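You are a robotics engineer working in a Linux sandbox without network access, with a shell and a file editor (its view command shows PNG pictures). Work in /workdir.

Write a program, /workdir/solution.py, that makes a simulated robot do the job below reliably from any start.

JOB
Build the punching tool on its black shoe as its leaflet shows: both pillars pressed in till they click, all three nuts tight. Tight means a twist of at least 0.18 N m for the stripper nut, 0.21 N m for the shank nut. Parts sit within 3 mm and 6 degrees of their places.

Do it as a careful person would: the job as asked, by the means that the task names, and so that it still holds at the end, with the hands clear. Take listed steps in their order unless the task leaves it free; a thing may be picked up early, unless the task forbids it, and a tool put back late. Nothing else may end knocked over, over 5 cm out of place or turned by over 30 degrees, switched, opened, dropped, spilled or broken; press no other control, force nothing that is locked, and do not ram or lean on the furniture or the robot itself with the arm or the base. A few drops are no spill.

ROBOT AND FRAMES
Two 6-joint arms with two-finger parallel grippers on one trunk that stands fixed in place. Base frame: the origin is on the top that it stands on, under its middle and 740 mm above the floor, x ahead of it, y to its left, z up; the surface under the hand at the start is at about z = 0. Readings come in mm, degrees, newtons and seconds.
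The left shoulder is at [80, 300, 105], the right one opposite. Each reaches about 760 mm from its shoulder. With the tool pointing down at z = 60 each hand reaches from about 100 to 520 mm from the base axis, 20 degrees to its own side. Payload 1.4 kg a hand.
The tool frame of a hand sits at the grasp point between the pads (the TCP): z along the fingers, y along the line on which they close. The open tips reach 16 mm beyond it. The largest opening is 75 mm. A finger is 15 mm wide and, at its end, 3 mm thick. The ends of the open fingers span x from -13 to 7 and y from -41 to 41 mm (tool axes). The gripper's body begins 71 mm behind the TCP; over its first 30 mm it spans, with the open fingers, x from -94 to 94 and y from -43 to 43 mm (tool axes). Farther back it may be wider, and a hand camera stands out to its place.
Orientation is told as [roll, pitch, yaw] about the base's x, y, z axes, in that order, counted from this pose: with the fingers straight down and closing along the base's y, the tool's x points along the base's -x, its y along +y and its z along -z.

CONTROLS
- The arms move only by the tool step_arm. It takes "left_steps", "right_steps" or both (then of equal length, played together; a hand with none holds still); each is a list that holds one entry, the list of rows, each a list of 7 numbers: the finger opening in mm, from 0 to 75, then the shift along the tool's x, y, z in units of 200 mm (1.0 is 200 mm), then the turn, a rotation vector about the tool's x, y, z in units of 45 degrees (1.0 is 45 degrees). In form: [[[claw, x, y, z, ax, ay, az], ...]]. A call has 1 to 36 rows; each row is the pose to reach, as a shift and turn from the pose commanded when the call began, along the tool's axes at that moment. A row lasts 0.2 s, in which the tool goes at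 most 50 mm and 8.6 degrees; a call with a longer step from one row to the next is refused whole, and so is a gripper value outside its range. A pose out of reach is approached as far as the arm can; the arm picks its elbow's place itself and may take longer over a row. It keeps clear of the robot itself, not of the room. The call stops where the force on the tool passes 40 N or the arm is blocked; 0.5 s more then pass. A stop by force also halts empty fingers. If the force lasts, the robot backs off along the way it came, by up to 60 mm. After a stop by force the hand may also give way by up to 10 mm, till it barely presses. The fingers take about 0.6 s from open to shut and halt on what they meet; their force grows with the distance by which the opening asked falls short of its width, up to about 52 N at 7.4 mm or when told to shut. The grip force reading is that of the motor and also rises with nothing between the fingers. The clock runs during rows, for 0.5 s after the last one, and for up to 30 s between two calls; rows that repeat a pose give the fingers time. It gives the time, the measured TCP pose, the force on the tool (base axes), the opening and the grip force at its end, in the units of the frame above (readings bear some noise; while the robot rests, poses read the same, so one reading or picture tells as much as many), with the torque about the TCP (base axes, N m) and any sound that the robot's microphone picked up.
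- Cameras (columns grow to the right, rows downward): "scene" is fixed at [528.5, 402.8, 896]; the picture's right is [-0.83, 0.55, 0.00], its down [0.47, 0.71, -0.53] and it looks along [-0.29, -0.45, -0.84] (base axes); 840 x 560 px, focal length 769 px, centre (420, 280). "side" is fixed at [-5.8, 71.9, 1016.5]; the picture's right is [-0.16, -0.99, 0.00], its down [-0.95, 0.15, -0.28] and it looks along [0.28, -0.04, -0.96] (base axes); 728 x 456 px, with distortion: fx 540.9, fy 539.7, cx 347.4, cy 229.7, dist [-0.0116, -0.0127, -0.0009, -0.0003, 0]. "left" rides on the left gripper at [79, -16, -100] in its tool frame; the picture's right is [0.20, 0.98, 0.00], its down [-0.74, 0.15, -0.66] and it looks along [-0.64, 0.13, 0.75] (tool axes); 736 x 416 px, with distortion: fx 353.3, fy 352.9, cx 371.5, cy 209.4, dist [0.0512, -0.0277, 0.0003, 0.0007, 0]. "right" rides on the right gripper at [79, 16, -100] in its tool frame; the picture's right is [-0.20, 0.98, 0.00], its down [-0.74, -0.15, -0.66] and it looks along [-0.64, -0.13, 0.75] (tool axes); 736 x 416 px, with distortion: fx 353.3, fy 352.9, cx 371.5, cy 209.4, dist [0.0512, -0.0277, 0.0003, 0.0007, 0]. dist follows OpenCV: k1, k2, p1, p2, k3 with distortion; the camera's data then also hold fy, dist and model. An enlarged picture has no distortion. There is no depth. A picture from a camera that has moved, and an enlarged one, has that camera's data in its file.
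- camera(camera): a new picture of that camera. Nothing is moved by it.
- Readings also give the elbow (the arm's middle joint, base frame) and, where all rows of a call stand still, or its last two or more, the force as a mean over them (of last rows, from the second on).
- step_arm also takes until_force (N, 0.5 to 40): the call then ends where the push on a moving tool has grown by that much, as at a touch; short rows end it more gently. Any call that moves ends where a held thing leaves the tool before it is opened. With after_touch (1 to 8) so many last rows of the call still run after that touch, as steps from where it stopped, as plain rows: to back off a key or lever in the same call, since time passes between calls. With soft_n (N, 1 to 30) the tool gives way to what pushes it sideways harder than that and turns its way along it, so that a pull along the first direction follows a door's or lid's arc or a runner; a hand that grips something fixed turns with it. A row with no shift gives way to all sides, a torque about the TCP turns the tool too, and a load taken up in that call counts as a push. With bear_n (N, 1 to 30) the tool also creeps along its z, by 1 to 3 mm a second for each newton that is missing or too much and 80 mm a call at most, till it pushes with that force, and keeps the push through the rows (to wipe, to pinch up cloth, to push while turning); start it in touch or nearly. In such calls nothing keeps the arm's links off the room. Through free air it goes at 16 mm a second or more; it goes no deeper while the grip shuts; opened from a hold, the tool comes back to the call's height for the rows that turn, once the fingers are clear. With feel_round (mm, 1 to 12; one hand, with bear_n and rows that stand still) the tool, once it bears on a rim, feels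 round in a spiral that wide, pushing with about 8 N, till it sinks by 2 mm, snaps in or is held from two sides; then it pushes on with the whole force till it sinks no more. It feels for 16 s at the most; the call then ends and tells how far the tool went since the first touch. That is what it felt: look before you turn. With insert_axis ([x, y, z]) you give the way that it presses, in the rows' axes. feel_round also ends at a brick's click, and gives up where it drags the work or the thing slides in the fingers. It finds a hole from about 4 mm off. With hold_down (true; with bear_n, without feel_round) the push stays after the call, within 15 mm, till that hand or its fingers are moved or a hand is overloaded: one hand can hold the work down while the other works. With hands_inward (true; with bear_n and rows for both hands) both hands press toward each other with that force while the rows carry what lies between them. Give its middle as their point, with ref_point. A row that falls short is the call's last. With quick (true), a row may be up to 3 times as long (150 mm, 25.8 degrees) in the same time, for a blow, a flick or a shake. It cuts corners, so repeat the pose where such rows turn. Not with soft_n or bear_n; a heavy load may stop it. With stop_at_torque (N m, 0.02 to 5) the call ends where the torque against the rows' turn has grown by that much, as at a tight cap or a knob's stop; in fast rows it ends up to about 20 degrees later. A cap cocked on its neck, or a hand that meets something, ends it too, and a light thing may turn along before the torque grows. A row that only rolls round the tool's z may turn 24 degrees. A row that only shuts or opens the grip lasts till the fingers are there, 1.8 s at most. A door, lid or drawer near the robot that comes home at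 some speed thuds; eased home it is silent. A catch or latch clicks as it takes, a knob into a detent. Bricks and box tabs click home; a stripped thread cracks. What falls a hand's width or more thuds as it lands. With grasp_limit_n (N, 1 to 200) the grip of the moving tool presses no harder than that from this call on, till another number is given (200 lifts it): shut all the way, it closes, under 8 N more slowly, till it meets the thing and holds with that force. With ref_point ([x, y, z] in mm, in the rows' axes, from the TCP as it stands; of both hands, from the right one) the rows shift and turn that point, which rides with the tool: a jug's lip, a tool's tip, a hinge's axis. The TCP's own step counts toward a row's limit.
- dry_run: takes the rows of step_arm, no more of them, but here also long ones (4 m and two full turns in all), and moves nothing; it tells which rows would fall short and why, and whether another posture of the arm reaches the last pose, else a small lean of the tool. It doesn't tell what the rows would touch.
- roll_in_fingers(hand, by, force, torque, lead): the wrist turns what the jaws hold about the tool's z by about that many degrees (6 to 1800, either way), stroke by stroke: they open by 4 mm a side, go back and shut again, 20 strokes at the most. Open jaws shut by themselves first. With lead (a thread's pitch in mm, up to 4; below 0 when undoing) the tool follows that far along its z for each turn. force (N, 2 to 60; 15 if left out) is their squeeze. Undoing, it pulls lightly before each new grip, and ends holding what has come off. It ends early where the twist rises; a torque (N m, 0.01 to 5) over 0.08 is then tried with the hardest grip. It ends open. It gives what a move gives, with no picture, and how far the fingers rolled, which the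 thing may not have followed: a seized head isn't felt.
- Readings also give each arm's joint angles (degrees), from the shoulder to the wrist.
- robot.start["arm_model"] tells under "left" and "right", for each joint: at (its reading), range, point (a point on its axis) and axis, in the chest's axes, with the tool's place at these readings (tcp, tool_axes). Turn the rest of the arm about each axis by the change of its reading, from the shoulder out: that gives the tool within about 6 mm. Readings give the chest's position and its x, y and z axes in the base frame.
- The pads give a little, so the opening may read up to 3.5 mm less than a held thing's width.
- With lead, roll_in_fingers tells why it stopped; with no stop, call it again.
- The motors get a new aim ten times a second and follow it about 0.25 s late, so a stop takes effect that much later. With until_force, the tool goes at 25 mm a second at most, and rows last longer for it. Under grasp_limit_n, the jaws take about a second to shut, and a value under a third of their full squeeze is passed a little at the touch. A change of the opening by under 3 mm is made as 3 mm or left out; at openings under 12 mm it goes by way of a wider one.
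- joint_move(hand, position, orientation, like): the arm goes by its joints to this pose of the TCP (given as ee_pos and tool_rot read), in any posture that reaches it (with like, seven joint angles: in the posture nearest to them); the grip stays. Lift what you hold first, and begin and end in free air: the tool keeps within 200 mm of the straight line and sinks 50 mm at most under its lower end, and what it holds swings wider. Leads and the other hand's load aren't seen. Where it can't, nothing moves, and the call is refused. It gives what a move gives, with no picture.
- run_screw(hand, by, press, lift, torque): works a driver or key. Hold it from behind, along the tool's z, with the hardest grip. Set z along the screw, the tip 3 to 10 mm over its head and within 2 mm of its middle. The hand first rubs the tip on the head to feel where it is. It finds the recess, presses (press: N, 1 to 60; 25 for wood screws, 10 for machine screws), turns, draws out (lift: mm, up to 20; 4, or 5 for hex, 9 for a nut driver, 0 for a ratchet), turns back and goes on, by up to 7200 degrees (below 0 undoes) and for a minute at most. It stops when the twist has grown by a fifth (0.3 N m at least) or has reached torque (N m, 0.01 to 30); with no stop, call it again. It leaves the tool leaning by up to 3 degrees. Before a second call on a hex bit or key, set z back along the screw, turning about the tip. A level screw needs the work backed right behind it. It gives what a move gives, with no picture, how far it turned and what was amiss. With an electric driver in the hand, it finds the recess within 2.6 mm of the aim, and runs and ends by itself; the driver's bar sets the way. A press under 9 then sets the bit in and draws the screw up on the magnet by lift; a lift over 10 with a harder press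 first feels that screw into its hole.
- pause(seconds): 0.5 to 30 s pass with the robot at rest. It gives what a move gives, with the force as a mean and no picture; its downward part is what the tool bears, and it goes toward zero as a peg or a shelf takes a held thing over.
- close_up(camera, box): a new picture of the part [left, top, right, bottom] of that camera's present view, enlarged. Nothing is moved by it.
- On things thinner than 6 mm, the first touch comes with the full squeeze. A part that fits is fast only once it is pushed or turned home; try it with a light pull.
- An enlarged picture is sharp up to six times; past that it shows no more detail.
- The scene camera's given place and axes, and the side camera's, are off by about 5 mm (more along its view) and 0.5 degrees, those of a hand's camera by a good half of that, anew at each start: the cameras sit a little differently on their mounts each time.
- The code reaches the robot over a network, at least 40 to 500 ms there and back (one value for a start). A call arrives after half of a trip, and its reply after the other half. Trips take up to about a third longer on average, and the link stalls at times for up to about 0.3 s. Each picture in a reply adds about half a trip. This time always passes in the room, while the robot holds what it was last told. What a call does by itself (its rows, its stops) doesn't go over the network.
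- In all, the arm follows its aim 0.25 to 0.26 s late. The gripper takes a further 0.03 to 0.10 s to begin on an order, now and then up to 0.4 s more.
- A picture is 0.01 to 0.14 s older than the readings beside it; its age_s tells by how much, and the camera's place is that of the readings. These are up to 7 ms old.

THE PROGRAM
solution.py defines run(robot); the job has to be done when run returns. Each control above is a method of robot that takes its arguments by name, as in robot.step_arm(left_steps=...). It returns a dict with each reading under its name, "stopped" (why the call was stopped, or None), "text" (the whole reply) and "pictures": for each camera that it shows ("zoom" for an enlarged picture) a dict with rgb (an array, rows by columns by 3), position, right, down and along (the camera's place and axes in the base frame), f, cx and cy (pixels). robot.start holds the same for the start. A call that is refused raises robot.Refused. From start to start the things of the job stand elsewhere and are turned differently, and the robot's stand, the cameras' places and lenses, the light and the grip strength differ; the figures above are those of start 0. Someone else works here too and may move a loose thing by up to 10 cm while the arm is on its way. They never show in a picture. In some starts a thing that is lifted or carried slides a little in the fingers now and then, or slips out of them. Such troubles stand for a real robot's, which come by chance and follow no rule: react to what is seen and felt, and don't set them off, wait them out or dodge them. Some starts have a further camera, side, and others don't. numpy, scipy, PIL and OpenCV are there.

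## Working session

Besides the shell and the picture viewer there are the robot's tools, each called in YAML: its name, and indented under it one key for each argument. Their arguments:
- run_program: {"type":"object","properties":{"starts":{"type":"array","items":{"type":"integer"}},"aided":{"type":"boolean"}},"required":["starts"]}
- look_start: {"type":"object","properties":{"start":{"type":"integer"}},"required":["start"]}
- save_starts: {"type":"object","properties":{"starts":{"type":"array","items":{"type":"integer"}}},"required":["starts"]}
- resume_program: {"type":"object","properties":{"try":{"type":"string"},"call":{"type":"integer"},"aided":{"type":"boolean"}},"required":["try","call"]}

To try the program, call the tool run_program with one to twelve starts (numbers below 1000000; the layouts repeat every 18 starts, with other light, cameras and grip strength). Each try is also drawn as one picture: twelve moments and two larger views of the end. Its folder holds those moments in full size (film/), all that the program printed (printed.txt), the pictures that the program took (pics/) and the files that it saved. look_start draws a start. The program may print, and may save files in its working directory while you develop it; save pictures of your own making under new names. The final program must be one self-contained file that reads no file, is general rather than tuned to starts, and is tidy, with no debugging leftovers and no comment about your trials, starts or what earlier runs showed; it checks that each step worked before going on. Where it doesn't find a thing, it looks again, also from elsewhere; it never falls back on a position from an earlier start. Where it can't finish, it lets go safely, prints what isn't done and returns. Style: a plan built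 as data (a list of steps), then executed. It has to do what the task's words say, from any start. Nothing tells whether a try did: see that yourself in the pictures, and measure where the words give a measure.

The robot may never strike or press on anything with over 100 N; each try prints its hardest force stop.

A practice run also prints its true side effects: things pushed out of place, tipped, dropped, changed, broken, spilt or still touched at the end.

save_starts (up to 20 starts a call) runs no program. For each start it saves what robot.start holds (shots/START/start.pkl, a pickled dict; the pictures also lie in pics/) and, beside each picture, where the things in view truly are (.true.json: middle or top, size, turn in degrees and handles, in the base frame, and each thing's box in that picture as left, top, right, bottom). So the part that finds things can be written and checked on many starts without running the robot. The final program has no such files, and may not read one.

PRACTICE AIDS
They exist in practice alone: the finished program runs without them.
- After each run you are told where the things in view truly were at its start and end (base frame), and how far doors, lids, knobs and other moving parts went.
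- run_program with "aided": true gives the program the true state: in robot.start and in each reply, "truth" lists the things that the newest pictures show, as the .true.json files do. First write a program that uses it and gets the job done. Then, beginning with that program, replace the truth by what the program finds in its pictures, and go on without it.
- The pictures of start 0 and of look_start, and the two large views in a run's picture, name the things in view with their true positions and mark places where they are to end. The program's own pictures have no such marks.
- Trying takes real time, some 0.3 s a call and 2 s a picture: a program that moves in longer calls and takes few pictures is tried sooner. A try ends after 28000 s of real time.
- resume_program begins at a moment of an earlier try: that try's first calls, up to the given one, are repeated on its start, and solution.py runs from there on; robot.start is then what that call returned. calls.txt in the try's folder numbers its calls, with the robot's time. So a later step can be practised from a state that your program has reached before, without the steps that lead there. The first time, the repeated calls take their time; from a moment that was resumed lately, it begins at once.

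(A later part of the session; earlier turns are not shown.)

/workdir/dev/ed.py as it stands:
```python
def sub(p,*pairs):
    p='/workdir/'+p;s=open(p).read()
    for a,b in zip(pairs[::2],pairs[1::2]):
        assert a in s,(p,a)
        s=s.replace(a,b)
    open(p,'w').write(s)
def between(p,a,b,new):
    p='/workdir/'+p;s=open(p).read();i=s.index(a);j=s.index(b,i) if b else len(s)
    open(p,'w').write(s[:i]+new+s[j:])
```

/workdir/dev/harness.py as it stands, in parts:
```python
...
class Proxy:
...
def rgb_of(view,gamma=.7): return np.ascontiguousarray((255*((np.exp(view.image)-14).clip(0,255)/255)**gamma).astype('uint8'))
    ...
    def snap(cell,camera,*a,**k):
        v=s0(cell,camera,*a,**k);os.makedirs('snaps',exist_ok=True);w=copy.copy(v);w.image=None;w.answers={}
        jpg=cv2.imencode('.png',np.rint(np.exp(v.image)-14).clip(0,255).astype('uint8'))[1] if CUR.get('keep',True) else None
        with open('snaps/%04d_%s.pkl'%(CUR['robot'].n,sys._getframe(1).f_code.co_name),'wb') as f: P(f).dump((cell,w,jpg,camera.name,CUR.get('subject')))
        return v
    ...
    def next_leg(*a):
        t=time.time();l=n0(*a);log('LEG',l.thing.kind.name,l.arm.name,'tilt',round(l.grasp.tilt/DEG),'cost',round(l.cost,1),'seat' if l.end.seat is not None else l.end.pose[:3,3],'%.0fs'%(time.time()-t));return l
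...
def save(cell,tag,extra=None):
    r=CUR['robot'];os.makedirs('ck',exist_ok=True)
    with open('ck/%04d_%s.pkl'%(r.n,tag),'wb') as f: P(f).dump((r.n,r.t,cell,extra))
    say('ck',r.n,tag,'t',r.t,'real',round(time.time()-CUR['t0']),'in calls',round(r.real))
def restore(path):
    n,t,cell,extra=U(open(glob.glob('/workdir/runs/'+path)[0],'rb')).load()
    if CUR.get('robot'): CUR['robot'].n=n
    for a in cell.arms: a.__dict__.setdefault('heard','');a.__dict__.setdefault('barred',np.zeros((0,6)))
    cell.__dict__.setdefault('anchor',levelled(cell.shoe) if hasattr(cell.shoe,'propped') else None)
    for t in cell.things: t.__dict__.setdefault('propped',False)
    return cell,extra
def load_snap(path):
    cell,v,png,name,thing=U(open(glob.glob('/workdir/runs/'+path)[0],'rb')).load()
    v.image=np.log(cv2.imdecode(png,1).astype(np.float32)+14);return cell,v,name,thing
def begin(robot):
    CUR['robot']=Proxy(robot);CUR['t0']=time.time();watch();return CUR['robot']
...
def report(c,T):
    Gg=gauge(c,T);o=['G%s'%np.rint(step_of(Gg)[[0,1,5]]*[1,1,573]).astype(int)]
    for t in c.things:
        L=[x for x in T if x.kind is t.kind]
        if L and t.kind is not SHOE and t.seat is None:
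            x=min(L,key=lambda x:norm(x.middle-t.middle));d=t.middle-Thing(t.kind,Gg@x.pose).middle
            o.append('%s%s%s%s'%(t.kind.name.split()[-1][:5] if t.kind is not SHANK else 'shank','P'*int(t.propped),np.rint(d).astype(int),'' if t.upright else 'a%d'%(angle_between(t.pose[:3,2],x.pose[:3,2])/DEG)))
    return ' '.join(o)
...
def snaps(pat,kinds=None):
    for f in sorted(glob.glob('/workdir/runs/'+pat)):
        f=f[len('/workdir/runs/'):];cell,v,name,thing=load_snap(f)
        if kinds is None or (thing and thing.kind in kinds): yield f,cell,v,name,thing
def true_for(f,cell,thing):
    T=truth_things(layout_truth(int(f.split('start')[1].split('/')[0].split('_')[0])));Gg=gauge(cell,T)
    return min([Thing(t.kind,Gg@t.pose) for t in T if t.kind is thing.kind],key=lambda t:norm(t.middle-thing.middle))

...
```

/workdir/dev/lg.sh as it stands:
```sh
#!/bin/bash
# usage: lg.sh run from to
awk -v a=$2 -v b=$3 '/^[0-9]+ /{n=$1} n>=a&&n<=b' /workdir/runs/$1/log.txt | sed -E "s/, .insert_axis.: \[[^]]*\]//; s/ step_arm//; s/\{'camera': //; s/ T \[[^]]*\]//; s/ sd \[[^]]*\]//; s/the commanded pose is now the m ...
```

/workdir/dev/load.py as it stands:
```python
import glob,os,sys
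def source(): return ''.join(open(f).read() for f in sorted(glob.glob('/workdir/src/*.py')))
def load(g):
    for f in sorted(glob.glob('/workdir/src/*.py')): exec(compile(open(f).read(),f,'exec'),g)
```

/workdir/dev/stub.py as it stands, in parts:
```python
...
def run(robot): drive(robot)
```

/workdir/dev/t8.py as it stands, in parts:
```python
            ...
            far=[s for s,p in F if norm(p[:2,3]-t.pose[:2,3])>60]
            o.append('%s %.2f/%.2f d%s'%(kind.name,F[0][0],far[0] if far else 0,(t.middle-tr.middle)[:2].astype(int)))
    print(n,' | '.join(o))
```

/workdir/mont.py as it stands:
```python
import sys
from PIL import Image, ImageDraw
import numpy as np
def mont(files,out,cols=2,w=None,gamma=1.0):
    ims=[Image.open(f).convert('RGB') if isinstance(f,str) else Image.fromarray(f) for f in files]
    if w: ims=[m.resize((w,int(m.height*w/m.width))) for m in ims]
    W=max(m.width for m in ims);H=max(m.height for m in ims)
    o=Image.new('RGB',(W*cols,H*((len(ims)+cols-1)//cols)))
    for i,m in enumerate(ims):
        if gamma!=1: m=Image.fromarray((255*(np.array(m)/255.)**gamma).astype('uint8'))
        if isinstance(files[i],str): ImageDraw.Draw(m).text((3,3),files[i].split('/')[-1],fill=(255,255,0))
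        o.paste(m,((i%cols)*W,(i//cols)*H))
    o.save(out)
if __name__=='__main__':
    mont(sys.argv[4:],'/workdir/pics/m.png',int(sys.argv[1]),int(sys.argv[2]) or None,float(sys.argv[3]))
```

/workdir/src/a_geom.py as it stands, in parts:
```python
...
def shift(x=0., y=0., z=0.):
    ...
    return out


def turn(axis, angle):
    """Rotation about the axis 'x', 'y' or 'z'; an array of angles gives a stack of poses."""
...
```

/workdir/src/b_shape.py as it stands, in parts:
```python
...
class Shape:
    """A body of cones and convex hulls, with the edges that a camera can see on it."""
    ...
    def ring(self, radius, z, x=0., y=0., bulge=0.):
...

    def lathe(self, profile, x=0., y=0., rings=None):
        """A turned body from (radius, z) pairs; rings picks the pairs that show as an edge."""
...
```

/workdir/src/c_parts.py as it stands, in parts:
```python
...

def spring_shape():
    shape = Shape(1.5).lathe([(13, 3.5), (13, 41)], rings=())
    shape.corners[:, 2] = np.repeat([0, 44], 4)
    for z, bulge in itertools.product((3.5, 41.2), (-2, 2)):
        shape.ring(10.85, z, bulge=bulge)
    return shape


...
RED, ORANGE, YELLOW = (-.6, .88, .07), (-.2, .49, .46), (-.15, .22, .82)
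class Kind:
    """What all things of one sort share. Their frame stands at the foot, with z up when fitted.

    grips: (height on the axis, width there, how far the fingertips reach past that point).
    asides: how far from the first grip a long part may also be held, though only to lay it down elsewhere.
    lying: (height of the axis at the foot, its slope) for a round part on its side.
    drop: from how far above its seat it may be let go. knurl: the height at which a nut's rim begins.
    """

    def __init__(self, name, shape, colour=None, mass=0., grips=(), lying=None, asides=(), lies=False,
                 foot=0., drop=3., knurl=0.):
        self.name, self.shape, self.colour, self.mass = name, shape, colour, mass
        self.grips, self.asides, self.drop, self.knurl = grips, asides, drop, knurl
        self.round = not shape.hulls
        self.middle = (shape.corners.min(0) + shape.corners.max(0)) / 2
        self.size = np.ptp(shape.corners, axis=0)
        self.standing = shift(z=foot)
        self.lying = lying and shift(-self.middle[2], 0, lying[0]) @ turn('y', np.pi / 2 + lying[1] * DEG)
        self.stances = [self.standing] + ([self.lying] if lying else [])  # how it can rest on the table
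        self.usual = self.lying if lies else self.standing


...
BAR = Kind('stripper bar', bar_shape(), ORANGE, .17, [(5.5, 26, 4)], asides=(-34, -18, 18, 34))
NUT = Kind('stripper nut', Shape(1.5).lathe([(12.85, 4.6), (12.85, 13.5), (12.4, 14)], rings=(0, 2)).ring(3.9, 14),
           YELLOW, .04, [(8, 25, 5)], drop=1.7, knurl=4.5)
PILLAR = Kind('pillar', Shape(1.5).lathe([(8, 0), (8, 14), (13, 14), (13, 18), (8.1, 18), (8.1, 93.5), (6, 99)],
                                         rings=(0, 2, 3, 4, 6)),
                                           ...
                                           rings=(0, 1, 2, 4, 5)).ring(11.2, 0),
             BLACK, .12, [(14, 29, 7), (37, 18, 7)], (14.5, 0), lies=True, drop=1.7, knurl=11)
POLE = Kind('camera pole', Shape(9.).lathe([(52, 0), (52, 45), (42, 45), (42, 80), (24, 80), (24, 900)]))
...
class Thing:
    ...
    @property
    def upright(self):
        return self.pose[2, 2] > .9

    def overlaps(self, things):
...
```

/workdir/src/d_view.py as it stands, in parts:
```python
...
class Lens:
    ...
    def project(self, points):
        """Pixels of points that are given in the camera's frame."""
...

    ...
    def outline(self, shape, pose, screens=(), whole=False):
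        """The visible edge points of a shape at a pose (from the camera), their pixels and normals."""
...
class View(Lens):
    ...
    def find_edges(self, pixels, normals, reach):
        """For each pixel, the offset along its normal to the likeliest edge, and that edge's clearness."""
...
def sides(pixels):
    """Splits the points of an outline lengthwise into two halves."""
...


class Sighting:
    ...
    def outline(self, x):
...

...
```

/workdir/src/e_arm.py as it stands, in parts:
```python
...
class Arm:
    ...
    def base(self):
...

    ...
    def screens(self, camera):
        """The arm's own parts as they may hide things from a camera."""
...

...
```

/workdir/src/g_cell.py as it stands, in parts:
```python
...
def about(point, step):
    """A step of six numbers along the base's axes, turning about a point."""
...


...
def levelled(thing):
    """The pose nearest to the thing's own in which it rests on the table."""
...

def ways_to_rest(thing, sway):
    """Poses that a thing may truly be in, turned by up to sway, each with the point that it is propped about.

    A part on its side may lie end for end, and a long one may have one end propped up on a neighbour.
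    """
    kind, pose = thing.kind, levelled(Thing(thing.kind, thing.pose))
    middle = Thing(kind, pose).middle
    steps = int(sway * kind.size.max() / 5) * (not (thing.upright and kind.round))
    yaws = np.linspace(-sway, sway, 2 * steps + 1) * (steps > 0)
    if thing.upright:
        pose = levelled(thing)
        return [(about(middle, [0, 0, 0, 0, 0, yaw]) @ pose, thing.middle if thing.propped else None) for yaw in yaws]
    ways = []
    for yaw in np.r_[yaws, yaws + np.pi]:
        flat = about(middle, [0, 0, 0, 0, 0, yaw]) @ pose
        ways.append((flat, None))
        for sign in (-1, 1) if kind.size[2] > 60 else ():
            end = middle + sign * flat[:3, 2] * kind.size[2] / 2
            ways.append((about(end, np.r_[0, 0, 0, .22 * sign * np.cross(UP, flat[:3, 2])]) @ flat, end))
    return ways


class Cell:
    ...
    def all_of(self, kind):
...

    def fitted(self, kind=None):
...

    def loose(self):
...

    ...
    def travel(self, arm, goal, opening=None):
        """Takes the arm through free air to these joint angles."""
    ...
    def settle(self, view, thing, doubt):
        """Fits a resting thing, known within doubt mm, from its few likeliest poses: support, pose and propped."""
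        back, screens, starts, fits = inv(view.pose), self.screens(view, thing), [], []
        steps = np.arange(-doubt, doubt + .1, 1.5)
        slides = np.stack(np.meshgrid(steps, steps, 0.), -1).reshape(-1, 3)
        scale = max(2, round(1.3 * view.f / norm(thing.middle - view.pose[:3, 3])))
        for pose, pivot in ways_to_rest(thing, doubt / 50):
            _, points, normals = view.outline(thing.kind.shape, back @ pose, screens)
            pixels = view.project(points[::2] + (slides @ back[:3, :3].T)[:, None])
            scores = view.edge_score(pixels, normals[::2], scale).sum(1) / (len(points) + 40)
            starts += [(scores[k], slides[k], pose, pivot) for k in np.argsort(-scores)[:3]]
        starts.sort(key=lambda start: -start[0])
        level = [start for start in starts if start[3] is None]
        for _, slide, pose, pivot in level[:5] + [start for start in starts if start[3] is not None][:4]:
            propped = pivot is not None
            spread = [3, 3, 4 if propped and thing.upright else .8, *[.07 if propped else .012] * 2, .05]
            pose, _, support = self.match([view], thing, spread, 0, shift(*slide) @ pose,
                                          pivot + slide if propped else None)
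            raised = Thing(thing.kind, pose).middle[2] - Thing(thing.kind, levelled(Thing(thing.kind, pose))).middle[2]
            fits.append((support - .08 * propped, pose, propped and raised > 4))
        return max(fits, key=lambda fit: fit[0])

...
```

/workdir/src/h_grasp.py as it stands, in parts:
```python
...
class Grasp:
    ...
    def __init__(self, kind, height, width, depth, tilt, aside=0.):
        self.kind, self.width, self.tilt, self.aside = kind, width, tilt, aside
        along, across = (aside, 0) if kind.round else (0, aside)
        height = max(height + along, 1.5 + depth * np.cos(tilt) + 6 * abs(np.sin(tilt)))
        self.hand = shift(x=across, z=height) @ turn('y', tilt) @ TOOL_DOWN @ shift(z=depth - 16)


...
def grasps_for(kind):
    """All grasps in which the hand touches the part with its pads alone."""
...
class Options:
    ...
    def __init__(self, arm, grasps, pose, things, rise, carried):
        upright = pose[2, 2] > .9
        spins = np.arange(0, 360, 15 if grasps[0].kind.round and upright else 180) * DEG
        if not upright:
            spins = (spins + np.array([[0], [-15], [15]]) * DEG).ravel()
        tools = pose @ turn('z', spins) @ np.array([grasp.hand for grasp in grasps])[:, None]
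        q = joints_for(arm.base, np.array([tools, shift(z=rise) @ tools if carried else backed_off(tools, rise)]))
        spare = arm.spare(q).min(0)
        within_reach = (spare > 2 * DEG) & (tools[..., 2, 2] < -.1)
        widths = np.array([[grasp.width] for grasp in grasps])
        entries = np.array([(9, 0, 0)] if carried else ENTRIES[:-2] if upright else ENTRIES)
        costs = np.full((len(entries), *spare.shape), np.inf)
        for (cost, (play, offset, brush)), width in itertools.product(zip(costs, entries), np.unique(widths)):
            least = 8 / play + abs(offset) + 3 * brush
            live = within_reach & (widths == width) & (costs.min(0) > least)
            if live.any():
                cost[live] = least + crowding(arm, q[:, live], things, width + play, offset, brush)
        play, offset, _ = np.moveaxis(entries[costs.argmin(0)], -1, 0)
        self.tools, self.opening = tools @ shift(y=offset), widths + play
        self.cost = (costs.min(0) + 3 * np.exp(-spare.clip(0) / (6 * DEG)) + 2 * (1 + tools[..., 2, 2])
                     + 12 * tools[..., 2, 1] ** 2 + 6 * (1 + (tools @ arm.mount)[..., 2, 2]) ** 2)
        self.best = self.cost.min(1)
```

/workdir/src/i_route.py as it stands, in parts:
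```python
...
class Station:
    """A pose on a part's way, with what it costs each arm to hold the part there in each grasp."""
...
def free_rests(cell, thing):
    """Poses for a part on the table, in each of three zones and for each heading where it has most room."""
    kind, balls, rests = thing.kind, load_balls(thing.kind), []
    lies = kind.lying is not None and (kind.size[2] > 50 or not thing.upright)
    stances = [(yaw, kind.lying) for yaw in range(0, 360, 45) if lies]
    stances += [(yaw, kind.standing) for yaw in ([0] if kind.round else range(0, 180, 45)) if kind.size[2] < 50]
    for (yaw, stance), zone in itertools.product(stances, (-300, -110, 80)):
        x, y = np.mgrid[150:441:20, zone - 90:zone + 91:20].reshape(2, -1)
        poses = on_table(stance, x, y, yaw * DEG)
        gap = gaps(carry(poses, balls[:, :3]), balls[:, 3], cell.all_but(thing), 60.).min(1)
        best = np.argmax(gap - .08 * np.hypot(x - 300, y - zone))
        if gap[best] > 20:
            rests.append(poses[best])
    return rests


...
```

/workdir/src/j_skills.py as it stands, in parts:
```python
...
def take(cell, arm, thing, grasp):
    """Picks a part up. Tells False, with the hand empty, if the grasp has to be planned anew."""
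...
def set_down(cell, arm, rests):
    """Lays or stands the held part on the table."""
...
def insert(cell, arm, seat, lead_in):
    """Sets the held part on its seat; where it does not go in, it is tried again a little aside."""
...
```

View /workdir/pics/m.png

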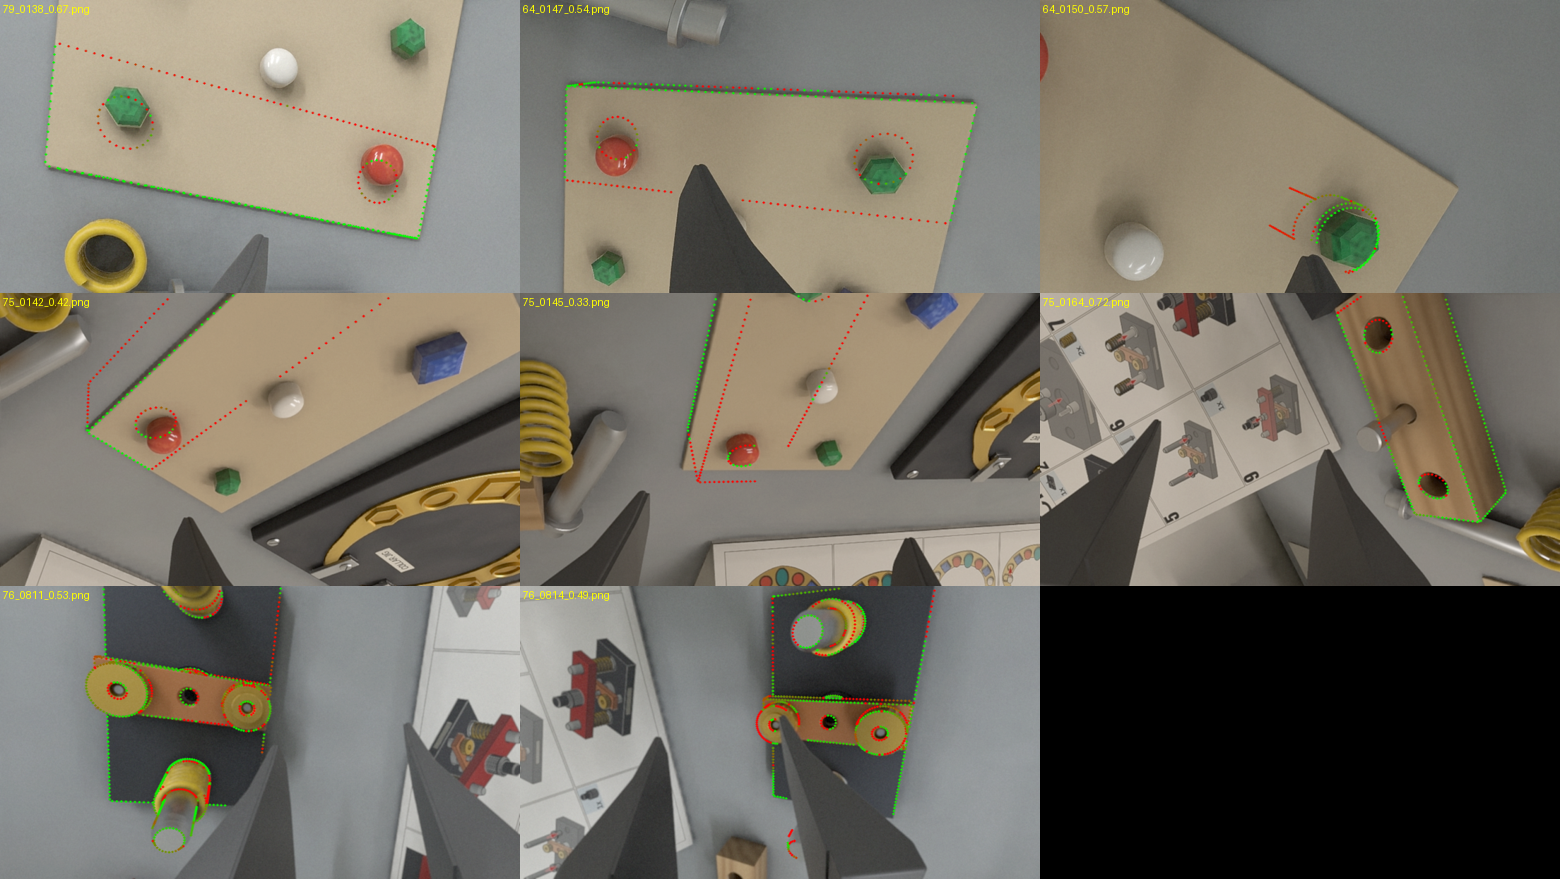

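```bash
cd /workdir; dev/lg.sh 043_start76 300 365 150 | grep -E "settle|LOOK|>>|LEG|SEAT|close_up|w [0-9]\." | cut -c1-130 | tr '\n' ';'; echo; ls runs/043_start76/snaps | awk -F_ '$1>295&&$1<440' | tr '\n' ' '
```

```text
LEG stripper nut right tilt 15 cost 2.4 seat 0s;308 close_up 'right', 'box': [262, 70, 477, 192]};   settle 0.78;LOOK stripper nut [ 415.62 -157.38    9.28] [-2.27 -3.25 -0.14] True False;313 right t 412.3 rows 3  [418.2, -152.9, 60.3] [-0.9, 16.1, 106.6] F [0.3, -0.4, 0.3] w 0.0 38.8 stopped in row 3 (right hand): t;>> ! 6 313 the stripper nut has slipped out of the fingers mount/take/draw_off/slide;315 joint_move right t 413.9 rows 0  [418.1, -152.4, 60.1] [-0.9, 16.0, 106.6] F [0.1, 0.7, 0.5] w 0.0 38.9  ;317 right t 418.6 rows 20  [216.5, -361.5, 221.7] [-2.4, -41.3, -18.9] F [1.5, 1.8, 1.7] w 0.0 39.4  ;319 right t 422.1 rows 13  [400.1, -347.1, 174.6] [-11.6, -3.2, 60.9] F [1.7, -0.7, 1.3] w 0.0 39.0  ;320 close_up 'right', 'box': [0, 0, 736, 416]};322 right t 426.0 rows 15  [313.5, -113.5, 290.3] [-20.0, 32.2, 147.6] F [2.0, 2.2, 2.9] w 0.0 38.6  ;323 close_up 'right', 'box': [0, 0, 736, 416]};325 right t 428.4 rows 6  [440.3, -141.5, 112.9] [-34.3, 10.2, 126.1] F [-2.3, 0.1, -0.1] w 0.0 38.6  ;326 close_up 'right', 'box': [333, 31, 579, 170]};   settle 0.59;LOOK stripper nut [ 447.5 -140.     9.3] [-0.94 -1.82 -0.14] True False;LEG stripper nut right tilt 15 cost 2.2 seat 0s;330 close_up 'right', 'box': [252, 70, 482, 200]};   settle 0.59;LOOK stripper nut [ 446.56 -141.82    9.16] [ 0.36  0.04 -0.1 ] True False;336 close_up 'right', 'box': [262, 119, 474, 238]};340 close_up 'right', 'box': [176, 0, 709, 301]};343 close_up 'right', 'box': [172, 0, 723, 312]};353 close_up 'right', 'box': [198, 0, 673, 268]};SEAT stripper nut True True;357 close_up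 'right', 'box': [175, 0, 673, 281]};
0308_look_at.pkl 0320_scan.pkl 0323_scan.pkl 0326_look_at.pkl 0330_look_at.pkl 0336_take.pkl 0340_line_up.pkl 0343_line_up.pkl 0353_check_seat.pkl 0357_go_in.pkl 0430_look_at.pkl 0436_take.pkl 
```

```bash
cd /workdir; cat > dev/raw.py <<'E'
# raw snaps: cols width run n1 n2 ...
from harness import *
ims=[];run=None
for a in sys.argv[3:]:
    if '_' in a: run=a;continue
    cell,v,name,thing=load_snap('%s/snaps/%04d_*'%(run,int(a)));fn='/tmp/%s_%s.png'%(run[-2:],a);Image.fromarray(rgb_of(v,.85)).save(fn);ims.append(fn)
os.system('cd /workdir; python mont.py %s %s 1 '%tuple(sys.argv[1:3])+' '.join(ims))
E
dev/py raw.py 3 520 043_start76 308 326 330 336 353 357
```

```text
(no output)
```

View /workdir/pics/m.png

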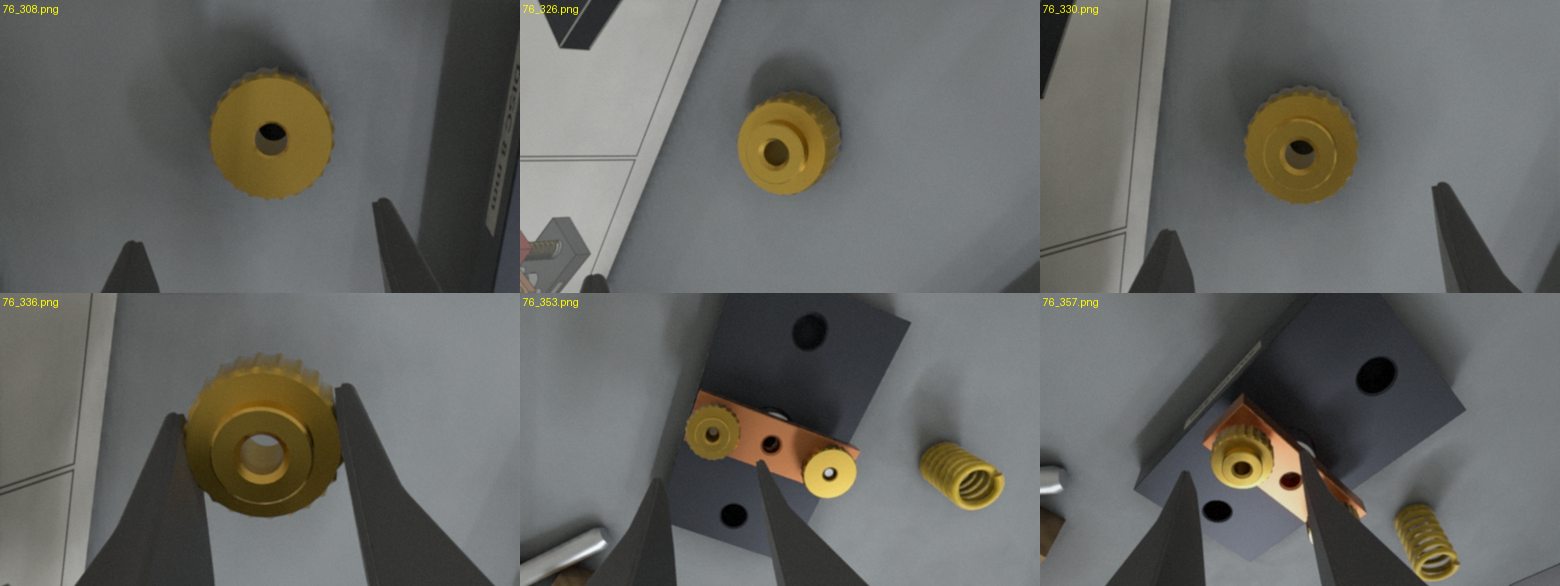

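```bash
cd /workdir; ls runs/043_start65/ck | head -3; cat > solution.py <<'E'
import sys;sys.path.insert(0,'/workdir/dev')
from harness import *
def run(robot):
    robot=begin(robot);cell,_=restore('043_start65/ck/*_s02.pkl')
    for kind in (DIE,BAR,NUT,PLATE):
        t=cell.all_of(kind)[0];home=levelled(t);s=Station(cell,t,home);leg=Leg(cell,t,s,s);arm=leg.arm
        if not take(cell,arm,t,leg.grasp): take(cell,arm,t,leg.grasp)
        cam=[c for c in cell.cameras if c.name=='scene'][0];d=cam.eye[:3,3]-arm.base[:3,3]
        for k,q4 in enumerate((-10,35)):
            cell.travel(arm,np.array([np.degrees(np.arctan2(d[1],d[0])),-10,60,q4,0,0])*DEG)
            v=cell.snap(cam,t.corners,12);im=rgb_of(v,.8);Image.fromarray(im).save('u_%s%d.png'%(kind.name[-3:],k))
        set_down(cell,arm,[home])
E
dev/py raw.py 2 730 043_start76 181 043_start79 496; cp pics/m.png pics/m1.png; python mont.py 2 730 1 runs/043_start76/fits/0181.jpg runs/043_start79/fits/0496.jpg;  dev/lg.sh 043_start76 176 181; dev/lg.sh 043_start79 491 496
```

```text
0056_s01.pkl
0148_s02.pkl
0178_s03.pkl
177 right t 227.2 rows 6  [268.5, -317.3, 15.0] [-0.1, 5.7, -96.9] F [-0.8, -0.4, 0.6] w 45.9 0.1  
178 right t 228.2 rows 1 {'grasp_limit_n': 200} [267.7, -317.5, 14.9] [-0.3, 5.8, -96.9] F [-0.2, -0.8, 0.7] w 25.5 55.1  
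180 right t 229.5 rows 3  [268.6, -317.3, 55.3] [-0.3, 5.9, -96.9] F [-1.2, 0.5, -2.5] w 26.3 0.0  
181 close_up 'right', 'box': [145, 46, 583, 293]}
   fit [-1.04 -2.18 -2.21] [ 0.01  0.1  -0.51] sup [(np.float32(0.3), 139)]
   fit [ 0.04 -1.93 13.72] [ 0.01 -5.27 -0.6 ] sup [(np.float32(0.39), 148)]
>> ! 3 181 the stripper bar is not seen in the fingers mount/take/check_hold
492 right t 635.0 rows 6  [414.9, -109.9, 15.4] [1.6, 13.3, 132.4] F [-0.7, -0.3, 1.6] w 44.4 0.1  
493 right t 636.5 rows 1 {'grasp_limit_n': 200} [414.7, -109.8, 14.9] [1.8, 13.4, 132.5] F [0.8, 0.7, 2.0] w 24.4 50.2  
495 right t 637.9 rows 3  [415.6, -109.5, 55.9] [2.0, 13.3, 132.5] F [-1.1, -0.3, -1.5] w 25.3 0.0  
496 close_up 'right', 'box': [268, 111, 483, 233]}
   fit [-3.52 -0.18 -1.32] [0.01 0.01 0.01] sup [(np.float32(0.23), 76)]
   fit [  7.51  -0.73 -10.52] [-0.01  1.4  -0.  ] sup [(np.float32(0.32), 97)]
>> ! 4 496 the stripper nut is not seen in the fingers mount/take/check_hold
```

View /workdir/pics/m.png

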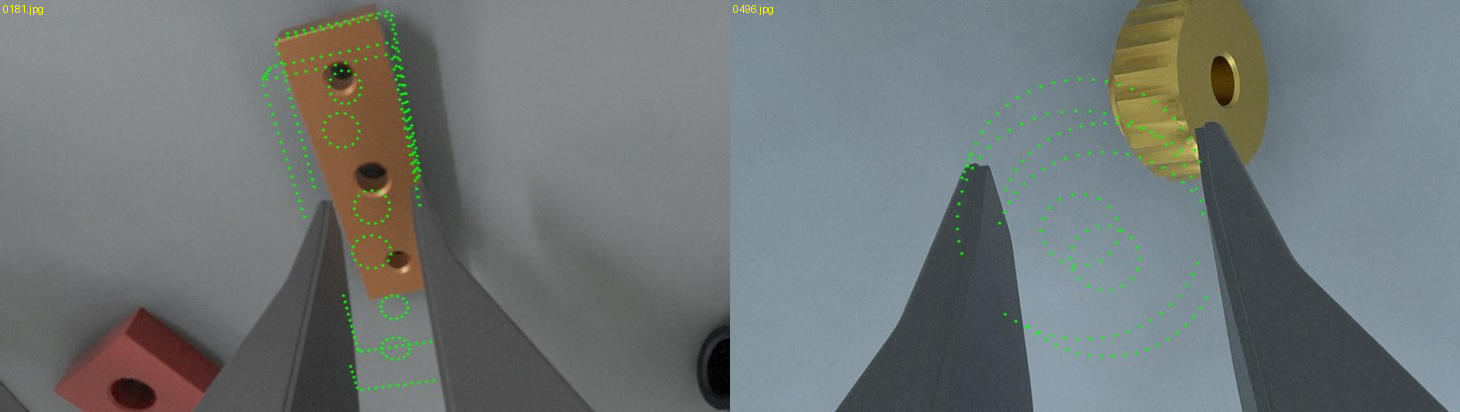

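resume_program:
  try: "043_start65"
  call: 148

```text
start 65: the program crashed; ended at 255 s after 22 calls; force stops 0; side effects: punch die is still touched; picture: runs/044_start65/film.png
truly, at the start (base frame, mm): die shoe middle [332.0, -175.0, 28.0], turned 96.0 degrees; die spring middle [283.0, -28.0, 22.0], turned -2.0 degrees; die spring middle [169.0, 34.0, 22.0], turned 136.0 degrees; round die middle [357.0, 46.0, 11.0], turned 12.0 degrees; stripper bar middle [386.0, -435.0, 5.0], turned -93.0 degrees; punch plate middle [162.0, -118.0, 13.0], turned 67.0 degrees; round punch middle [400.0, -5.0, 37.0], turned -90.0 degrees; guide pillar middle [473.0, 82.0, 11.0], turned 0.0 degrees; stripper nut middle [296.0, -370.0, 7.0], turned -115.0 degrees; guide pillar middle [331.0, 117.0, 11.0], turned 180.0 degrees; stripper nut middle [419.0, -193.0, 7.0], turned 128.0 degrees; shank nut middle [440.0, -272.0, 15.0], turned 47.0 degrees; hexagon stone middle [386.0, 228.0, 9.0], turned -76.0 degrees; small round stone middle [332.0, 200.0, 9.0], turned -90.0 degrees; round stone middle [384.0, 172.0, 10.0], turned -90.0 degrees; square stone middle [280.0, 230.0, 9.0], turned -70.0 degrees
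truly, at the end (base frame, mm): die shoe middle [332.0, -175.0, 28.0], turned 96.0 degrees; die spring middle [283.0, -28.0, 22.0], turned -2.0 degrees; die spring middle [169.0, 34.0, 22.0], turned 136.0 degrees; round die middle [-77.0, 2.0, 730.0], turned 84.0 degrees; stripper bar middle [386.0, -435.0, 5.0], turned -93.0 degrees; punch plate middle [162.0, -118.0, 13.0], turned 67.0 degrees; round punch middle [400.0, -5.0, 37.0], turned -90.0 degrees; guide pillar middle [473.0, 82.0, 11.0], turned 0.0 degrees; stripper nut middle [296.0, -370.0, 7.0], turned -115.0 degrees; guide pillar middle [331.0, 117.0, 11.0], turned 180.0 degrees; stripper nut middle [419.0, -193.0, 7.0], turned 128.0 degrees; shank nut middle [440.0, -272.0, 15.0], turned 47.0 degrees; square stone middle [280.0, 230.0, 9.0], turned -70.0 degrees; small round stone middle [332.0, 200.0, 9.0], turned -90.0 degrees; hexagon stone middle [278.0, 170.0, 9.0], turned -50.0 degrees; hexagon stone middle [386.0, 228.0, 9.0], turned -76.0 degrees
Traceback (most recent call last):
  File "solution.py", line 10, in run
    cell.travel(arm,np.array([np.degrees(np.arctan2(d[1],d[0])),-10,60,q4,0,0])*DEG)
    ~~~~~~~~~~~^^^^^^^^^^^^^^^^^^^^^^^^^^^^^^^^^^^^^^^^^^^^^^^^^^^^^^^^^^^^^^^^^^^^^
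  File "/workdir/src/g_cell.py", line 126, in travel
    raise Barred(f'the {arm.name} arm cannot get to where it is needed')
harness.Barred: the right arm cannot get to where it is needed
```

```bash
cd /workdir; ls runs/043_start79/snaps | awk -F_ '$1>495&&$1<540' | tr '\n' ' '; ls runs/040_start58/snaps | awk -F_ '$1>295&&$1<330' | tr '\n' ' '; grep -h ">> !" runs/0[34]*/log.txt | grep -E "slipped|not seen in|missed" | cut -c1-80
```

```text
0496_take.pkl 0503_scan.pkl 0508_scan.pkl 0511_scan.pkl 0514_look_at.pkl 0518_look_at.pkl 0524_take.pkl 0528_line_up.pkl 0531_line_up.pkl 0539_check_seat.pkl 0303_scan.pkl 0308_scan.pkl 0311_scan.pkl 0314_look_at.pkl 0318_look_at.pkl 0324_take.pkl 0328_line_up.pkl >> ! 10 448 the pillar has slipped out of the fingers mount/set_down/attempt/bri
>> ! 2 154 the fingers missed the die mount/take
>> ! 6 296 the stripper nut has slipped out of the fingers mount/attempt/insert/
>> ! 8 377 the pillar has slipped out of the fingers mount/take/draw_off/slide
>> ! 2 159 the fingers missed the die mount/take
>> ! 3 181 the stripper bar is not seen in the fingers mount/take/check_hold
>> ! 6 313 the stripper nut has slipped out of the fingers mount/take/draw_off/s
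>> ! 10 480 the fingers missed the pillar mount/take
>> ! 4 496 the stripper nut is not seen in the fingers mount/take/check_hold
```

```bash
cd /workdir; dev/py raw.py 3 500 043_start79 514 524 040_start58 314 324; python mont.py 3 500 1 /tmp/79_514.png /tmp/79_524.png /tmp/58_314.png /tmp/58_324.png runs/044_start65/u_*.png; grep VET runs/044_start65/log.txt | cut -c1-250
```

```text
166 VET right hand would fall short: row 7, 8, 9, 10, 11 (row 7: the arm would meet the robot's body; short by 18.0 mm and 4.0 degrees; another posture of the arm reaches the last pose)
167 VET right hand would fall short: row 10, 11, 12, 13, 14 (row 10: the arm would meet the robot's body; short by 20.0 mm and 4.0 degrees; another posture of the arm reaches the last pose)
168 VET right hand would fall short: row 4, 5, 6, 7, 8 (row 4: the arm would meet the robot's body; short by 15.0 mm and 3.0 degrees; another posture of the arm reaches the last pose)
169 VET right hand would fall short: row 5, 6, 7, 8, 9 (row 5: the arm would meet the robot's body; short by 36.0 mm and 6.0 degrees; another posture of the arm reaches the last pose)
170 VET right hand would fall short: row 10 (row 10: the arm would meet the robot's body; short by 28.0 mm and 4.0 degrees; another posture of the arm reaches the last pose)
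```

View /workdir/pics/m.png

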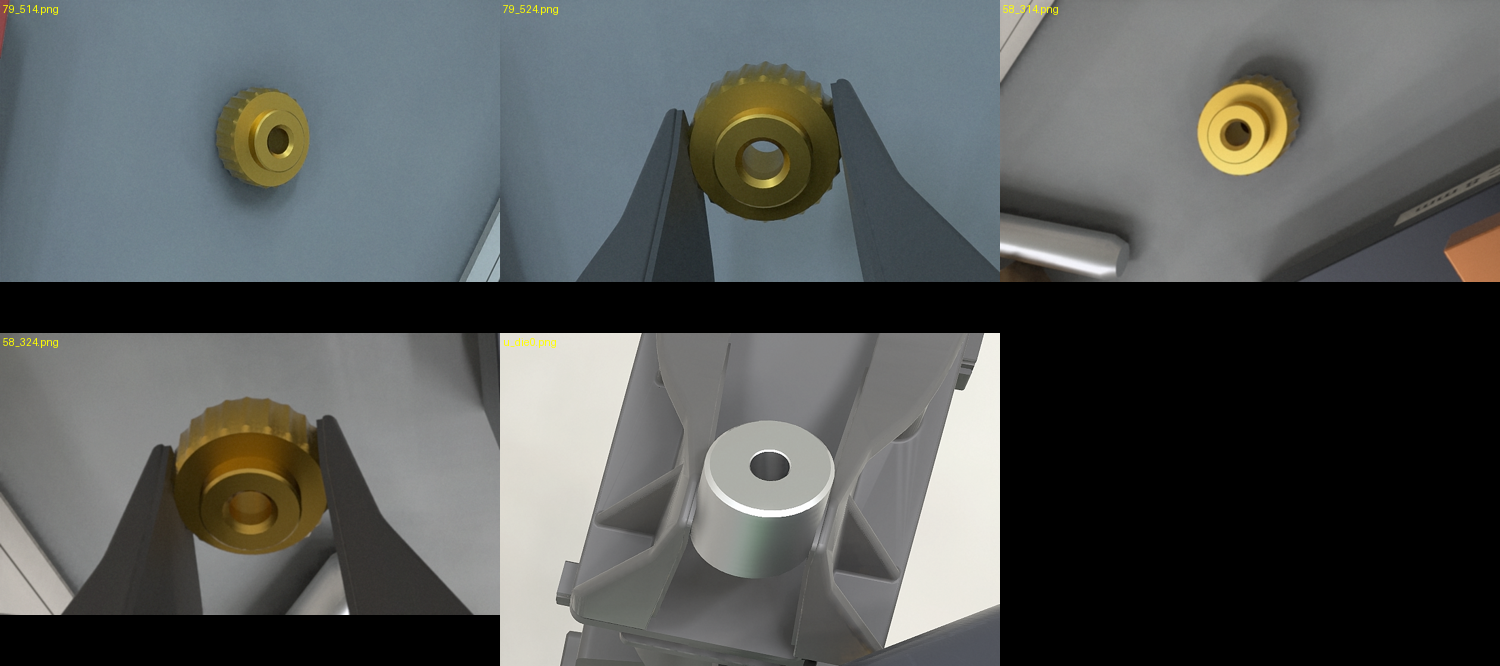

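```bash
cd /workdir; cp dev/stub.py solution.py; cat > /tmp/e.py <<'E'
from ed import *
sub('src/c_parts.py',
'''    lying: (height of the axis at the foot, its slope) for a round part on its side.
''','''    lying: (height of the axis at the foot, its slope) for a round part on its side; lies: it is laid out so.
    overturns: it may land on its head when it falls.
''',"                 foot=0., drop=3., knurl=0.):","                 overturns=False, foot=0., drop=3., knurl=0.):",
'''        self.stances = [self.standing] + ([self.lying] if lying else [])  # how it can rest on the table
''','''        overturned = shift(z=self.size[2]) @ turn('x', np.pi)
        self.stances = [self.standing] + [self.lying] * bool(lying) + [overturned] * overturns
''',
'''NUT = Kind('stripper nut', Shape(1.5).lathe([(12.85, 4.6), (12.85, 13.5), (12.4, 14)], rings=(0, 2)).ring(3.9, 14),
           YELLOW, .04, [(8, 25, 5)], drop=1.7, knurl=4.5)
''','''NUT = Kind('stripper nut', nut_shape(), YELLOW, .04, [(8, 25, 5)], (12.6, 0), overturns=True, drop=1.7, knurl=4.5)
''','''def spring_shape():''','''def nut_shape():
    shape = Shape(1.5).lathe([(7.9, 0), (7.9, 4.6), (12.85, 4.6), (12.85, 13.5), (12.4, 14)], rings=(0, 1, 2, 4))
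    return shape.ring(3.9, 14).ring(4.3, 0)


def spring_shape():''',"(14.5, 0), lies=True, drop","(14.5, 0), lies=True, overturns=True, drop",
'''    def upright(self):
        return self.pose[2, 2] > .9
''','''    def on_its_side(self):
        return abs(self.pose[2, 2]) < .9
''')
between('src/g_cell.py','def ways_to_rest','    ways = []','''def ways_to_rest(thing, sway):
    """Poses that a thing may truly be in, turned by up to sway, each with the point that it is propped about.

    A part may stand on its head or lie end for end, and a long one may have one end propped up on a neighbour.
    """
    kind, pose = thing.kind, levelled(Thing(thing.kind, thing.pose))
    middle = Thing(kind, pose).middle
    steps = int(sway * kind.size.max() / 5) * (thing.on_its_side or not kind.round)
    yaws = np.linspace(-sway, sway, 2 * steps + 1) * (steps > 0)
    if not thing.on_its_side:
        poses = [levelled(thing)]
        if kind.round and not thing.propped:
            poses = [shift(*middle[:2]) @ stance for stance in kind.stances if stance is not kind.lying]
        return [(about(middle, [0, 0, 0, 0, 0, yaw]) @ pose, thing.middle if thing.propped else None)
                for pose, yaw in itertools.product(poses, yaws)]
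''')
sub('src/g_cell.py',"4 if propped and thing.upright else .8","4 if propped and not thing.on_its_side else .8")
sub('src/i_route.py',"(kind.size[2] > 50 or not thing.upright)","(kind.size[2] > 50 or thing.pose[2, 2] < .9)")
sub('src/h_grasp.py',"        upright = pose[2, 2] > .9\n","        upright = abs(pose[2, 2]) > .9\n",
'''        height = max(height + along, 1.5 + depth * np.cos(tilt) + 6 * abs(np.sin(tilt)))
''','''        tips = 1.5 + depth * abs(np.cos(tilt)) + 6 * abs(np.sin(tilt))  # they must not stick out beyond the part
        height = max(height + along, tips) if np.cos(tilt) > -.01 else min(height + along, kind.size[2] - tips)
''')
sub('dev/harness.py',"'' if t.upright else","'' if not t.on_its_side else")
E
dev/py /tmp/e.py; grep -n upright src/*.py; cat > /tmp/p.py <<'E'
from harness import *
o=[]
for f,cell,v,name,thing in snaps('04[03]_*/snaps/*look_at*',(NUT,)):
    m=thing.middle;r=[]
    for st in (NUT.stances[0],NUT.stances[2]):
        keep=NUT.stances;NUT.stances=[st];t=Thing(NUT,shift(m[0],m[1])@st);cell.things[cell.things.index(thing)]=t;thing=t
        r.append(cell.settle(v,t,12)[0]);NUT.stances=keep
    o.append('%s/%s %.2f %.2f'%(f[9:11],f.split('/')[-1][1:4],*r))
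print(' | '.join(o))
E
dev/py /tmp/p.py; cat > /tmp/p2.py <<'E'
from harness import *
c,first=restore('043_start76/ck/*_s06*')
n=[t for t in c.loose() if t.kind is NUT][0];rng=np.random.default_rng(1)
for xy in [(446,-141),(250,-60),(130,-80),(380,-330)]:
    n.pose=shift(*xy)@NUT.stances[2];o=[];t0=time.time()
    free=[s for s in STUDS if not any(np.allclose(s[:2,3],t.seat[:2,3]) for t in c.fitted(NUT))]
    st=Station(c,n,n.pose);g=grasps_for(NUT);print('start tilts',sorted({round(g[k].tilt/DEG) for k in np.flatnonzero(np.isfinite(st.costs).any(0))}))
    for _ in range(4):
        try: l=next_leg(c,[n],free,5)
        except Trouble as e: o.append(str(e));break
        o.append('%s %s %d c%.1f z%.0f'%(l.thing.kind.name[-6:],l.arm.name[0],l.grasp.tilt/DEG,l.cost,l.end.pose[2,2]));l.thing.pose=l.end.pose
        if l.end.seat is not None: break
    print(xy,o,round(time.time()-t0))
n.pose=shift(250,-60)@NUT.stances[2];T=set()
for p in free_rests(c,n):
    if abs(p[2,2])<.5: T|={round(g[k].tilt/DEG) for k in np.flatnonzero(np.isfinite(Station(c,n,p).costs).any(0))}
print('lying',sorted(T))
E
dev/py /tmp/p2.py
```

```text
src/h_grasp.py:53:        upright = abs(pose[2, 2]) > .9
src/h_grasp.py:54:        spins = np.arange(0, 360, 15 if grasps[0].kind.round and upright else 180) * DEG
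src/h_grasp.py:55:        if not upright:
src/h_grasp.py:62:        entries = np.array([(9, 0, 0)] if carried else ENTRIES[:-2] if upright else ENTRIES)
58/118 0.90 0.53 | 58/124 0.79 0.54 | 58/211 0.75 0.57 | 58/288 0.81 0.53 | 58/314 0.80 0.84 | 58/318 0.75 0.81 | 59/118 0.84 0.64 | 59/123 0.93 0.53 | 59/208 0.74 0.67 | 59/297 0.82 0.68 | 60/107 0.93 0.52 | 60/122 0.94 0.55 | 60/196 0.89 0.55 | 60/199 0.88 0.54 | 60/279 0.86 0.57 | 61/115 0.81 0.52 | 61/121 0.90 0.53 | 61/295 0.86 0.56 | 61/373 0.78 0.55 | 62/110 0.92 0.49 | 62/119 0.87 0.53 | 62/203 0.90 0.58 | 62/293 0.89 0.57 | 63/106 0.79 0.62 | 63/115 0.86 0.61 | 63/172 0.84 0.63 | 63/181 0.80 0.67 | 64/121 0.90 0.57 | 64/130 0.91 0.49 | 64/253 0.90 0.58 | 64/338 0.88 0.59 | 65/116 0.82 0.60 | 65/122 0.87 0.60 | 65/210 0.77 0.65 | 65/296 0.84 0.64 | 75/116 0.73 0.52 | 75/119 0.67 0.49 | 75/344 0.81 0.54 | 75/428 0.77 0.53 | 76/116 0.79 0.52 | 76/122 0.84 0.57 | 76/230 0.69 0.53 | 76/308 0.78 0.62 | 76/326 0.59 0.74 | 76/330 0.57 0.79 | 79/109 0.93 0.51 | 79/115 0.90 0.54 | 79/490 0.86 0.61 | 79/514 0.78 0.83 | 79/518 0.69 0.88 | 79/598 0.85 0.63 | 81/109 0.90 0.49 | 81/118 0.91 0.51 | 81/203 0.86 0.62 | 81/284 0.89 0.59
start tilts [135]
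(446, -141) ['there is no way to bring the stripper nut to its seat'] 5
start tilts [135]
(250, -60) ['pillar l -90 c1.6 z-0', 'there is no way to bring the stripper nut to its seat'] 15
start tilts [135]
(130, -80) ['there is no way to bring the stripper nut to its seat'] 5
start tilts [135]
(380, -330) ['there is no way to bring the stripper nut to its seat'] 5
lying [-135, -128, -120, -112, -105, -98, -90, -82, -75, -68, -60, -52, 45, 52, 60, 68, 75, 82, 90, 98, 105, 112, 120, 128]
```

```bash
cd /workdir; cat > /tmp/p.py <<'E'
from harness import *
def hits(v,shape,pose,screens):
    p,a,n=v.outline(shape,inv(v.pose)@pose,screens)
    size=a[:,2]/v.f;px=v.project(a);miss,clear=v.find_edges(px,n,max(2.,.6/np.median(size)));return p,px,clear*(abs(miss)<np.maximum(1.2,.5/size))
o=[]
for f,cell,v,name,thing in snaps('04[03]_*/snaps/*look_at*',(NUT,)):
    m=thing.middle;r=[]
    for st in (NUT.stances[0],NUT.stances[2]):
        keep=NUT.stances;NUT.stances=[st];t=Thing(NUT,shift(m[0],m[1])@st);cell.things[cell.things.index(thing)]=t;thing=t
        s,pose,_=cell.settle(v,t,12);NUT.stances=keep;r.append(s)
    p,px,h=hits(v,NUT.shape,pose,cell.screens(v,t));rad=norm(p[:,:2],axis=1)
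    o.append((h[(abs(rad-7.9)<.3)&(p[:,2]<1)].mean(),h[abs(rad-7.9)<.3].mean(),r[1]-r[0],'%s/%s'%(f[9:11],f.split('/')[-1][1:4])))
print(' | '.join('%.2f %.2f %.2f %s'%x for x in sorted(o)[-14:]))
o=[]
for f,cell,v,name,thing in snaps('0[34][0389]_*/snaps/*look_at*',(RACK,)):
    tr=true_for(f,cell,thing);s,pose,_=cell.settle(v,thing,16);p,px,h=hits(v,RACK.shape,pose,cell.screens(v,thing))
    if len(p)>10: o.append((norm(tr.middle-Thing(RACK,pose).middle)<10,s,min(h[k].mean() for k in sides(px))))
for b in (True,False): print(b,' '.join('%.2f/%.2f'%x[1:] for x in sorted(o) if x[0]==b))
E
dev/py /tmp/p.py
```

```text
0.38 0.37 -0.21 63/172 | 0.39 0.26 -0.39 60/122 | 0.40 0.40 -0.14 59/297 | 0.40 0.28 -0.37 61/121 | 0.41 0.29 -0.27 76/122 | 0.44 0.28 -0.41 60/107 | 0.44 0.43 -0.13 63/181 | 0.56 0.45 -0.20 59/118 | 0.62 0.62 0.15 76/326 | 0.75 0.74 0.21 76/330 | 0.79 0.80 0.05 58/318 | 0.83 0.83 0.05 79/514 | 0.86 0.86 0.19 79/518 | 0.92 0.93 0.03 58/314
True 0.61/0.54 0.66/0.58 0.66/0.62 0.66/0.56 0.67/0.62 0.68/0.55 0.70/0.65 0.70/0.63 0.71/0.60 0.72/0.63 0.72/0.63 0.73/0.71 0.75/0.66 0.77/0.68 0.78/0.77 0.79/0.77 0.80/0.79 0.81/0.73 0.83/0.73 0.86/0.84 0.91/0.87
False 0.33/0.18 0.42/0.33 0.43/0.42 0.54/0.29 0.54/0.37 0.67/0.35
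```

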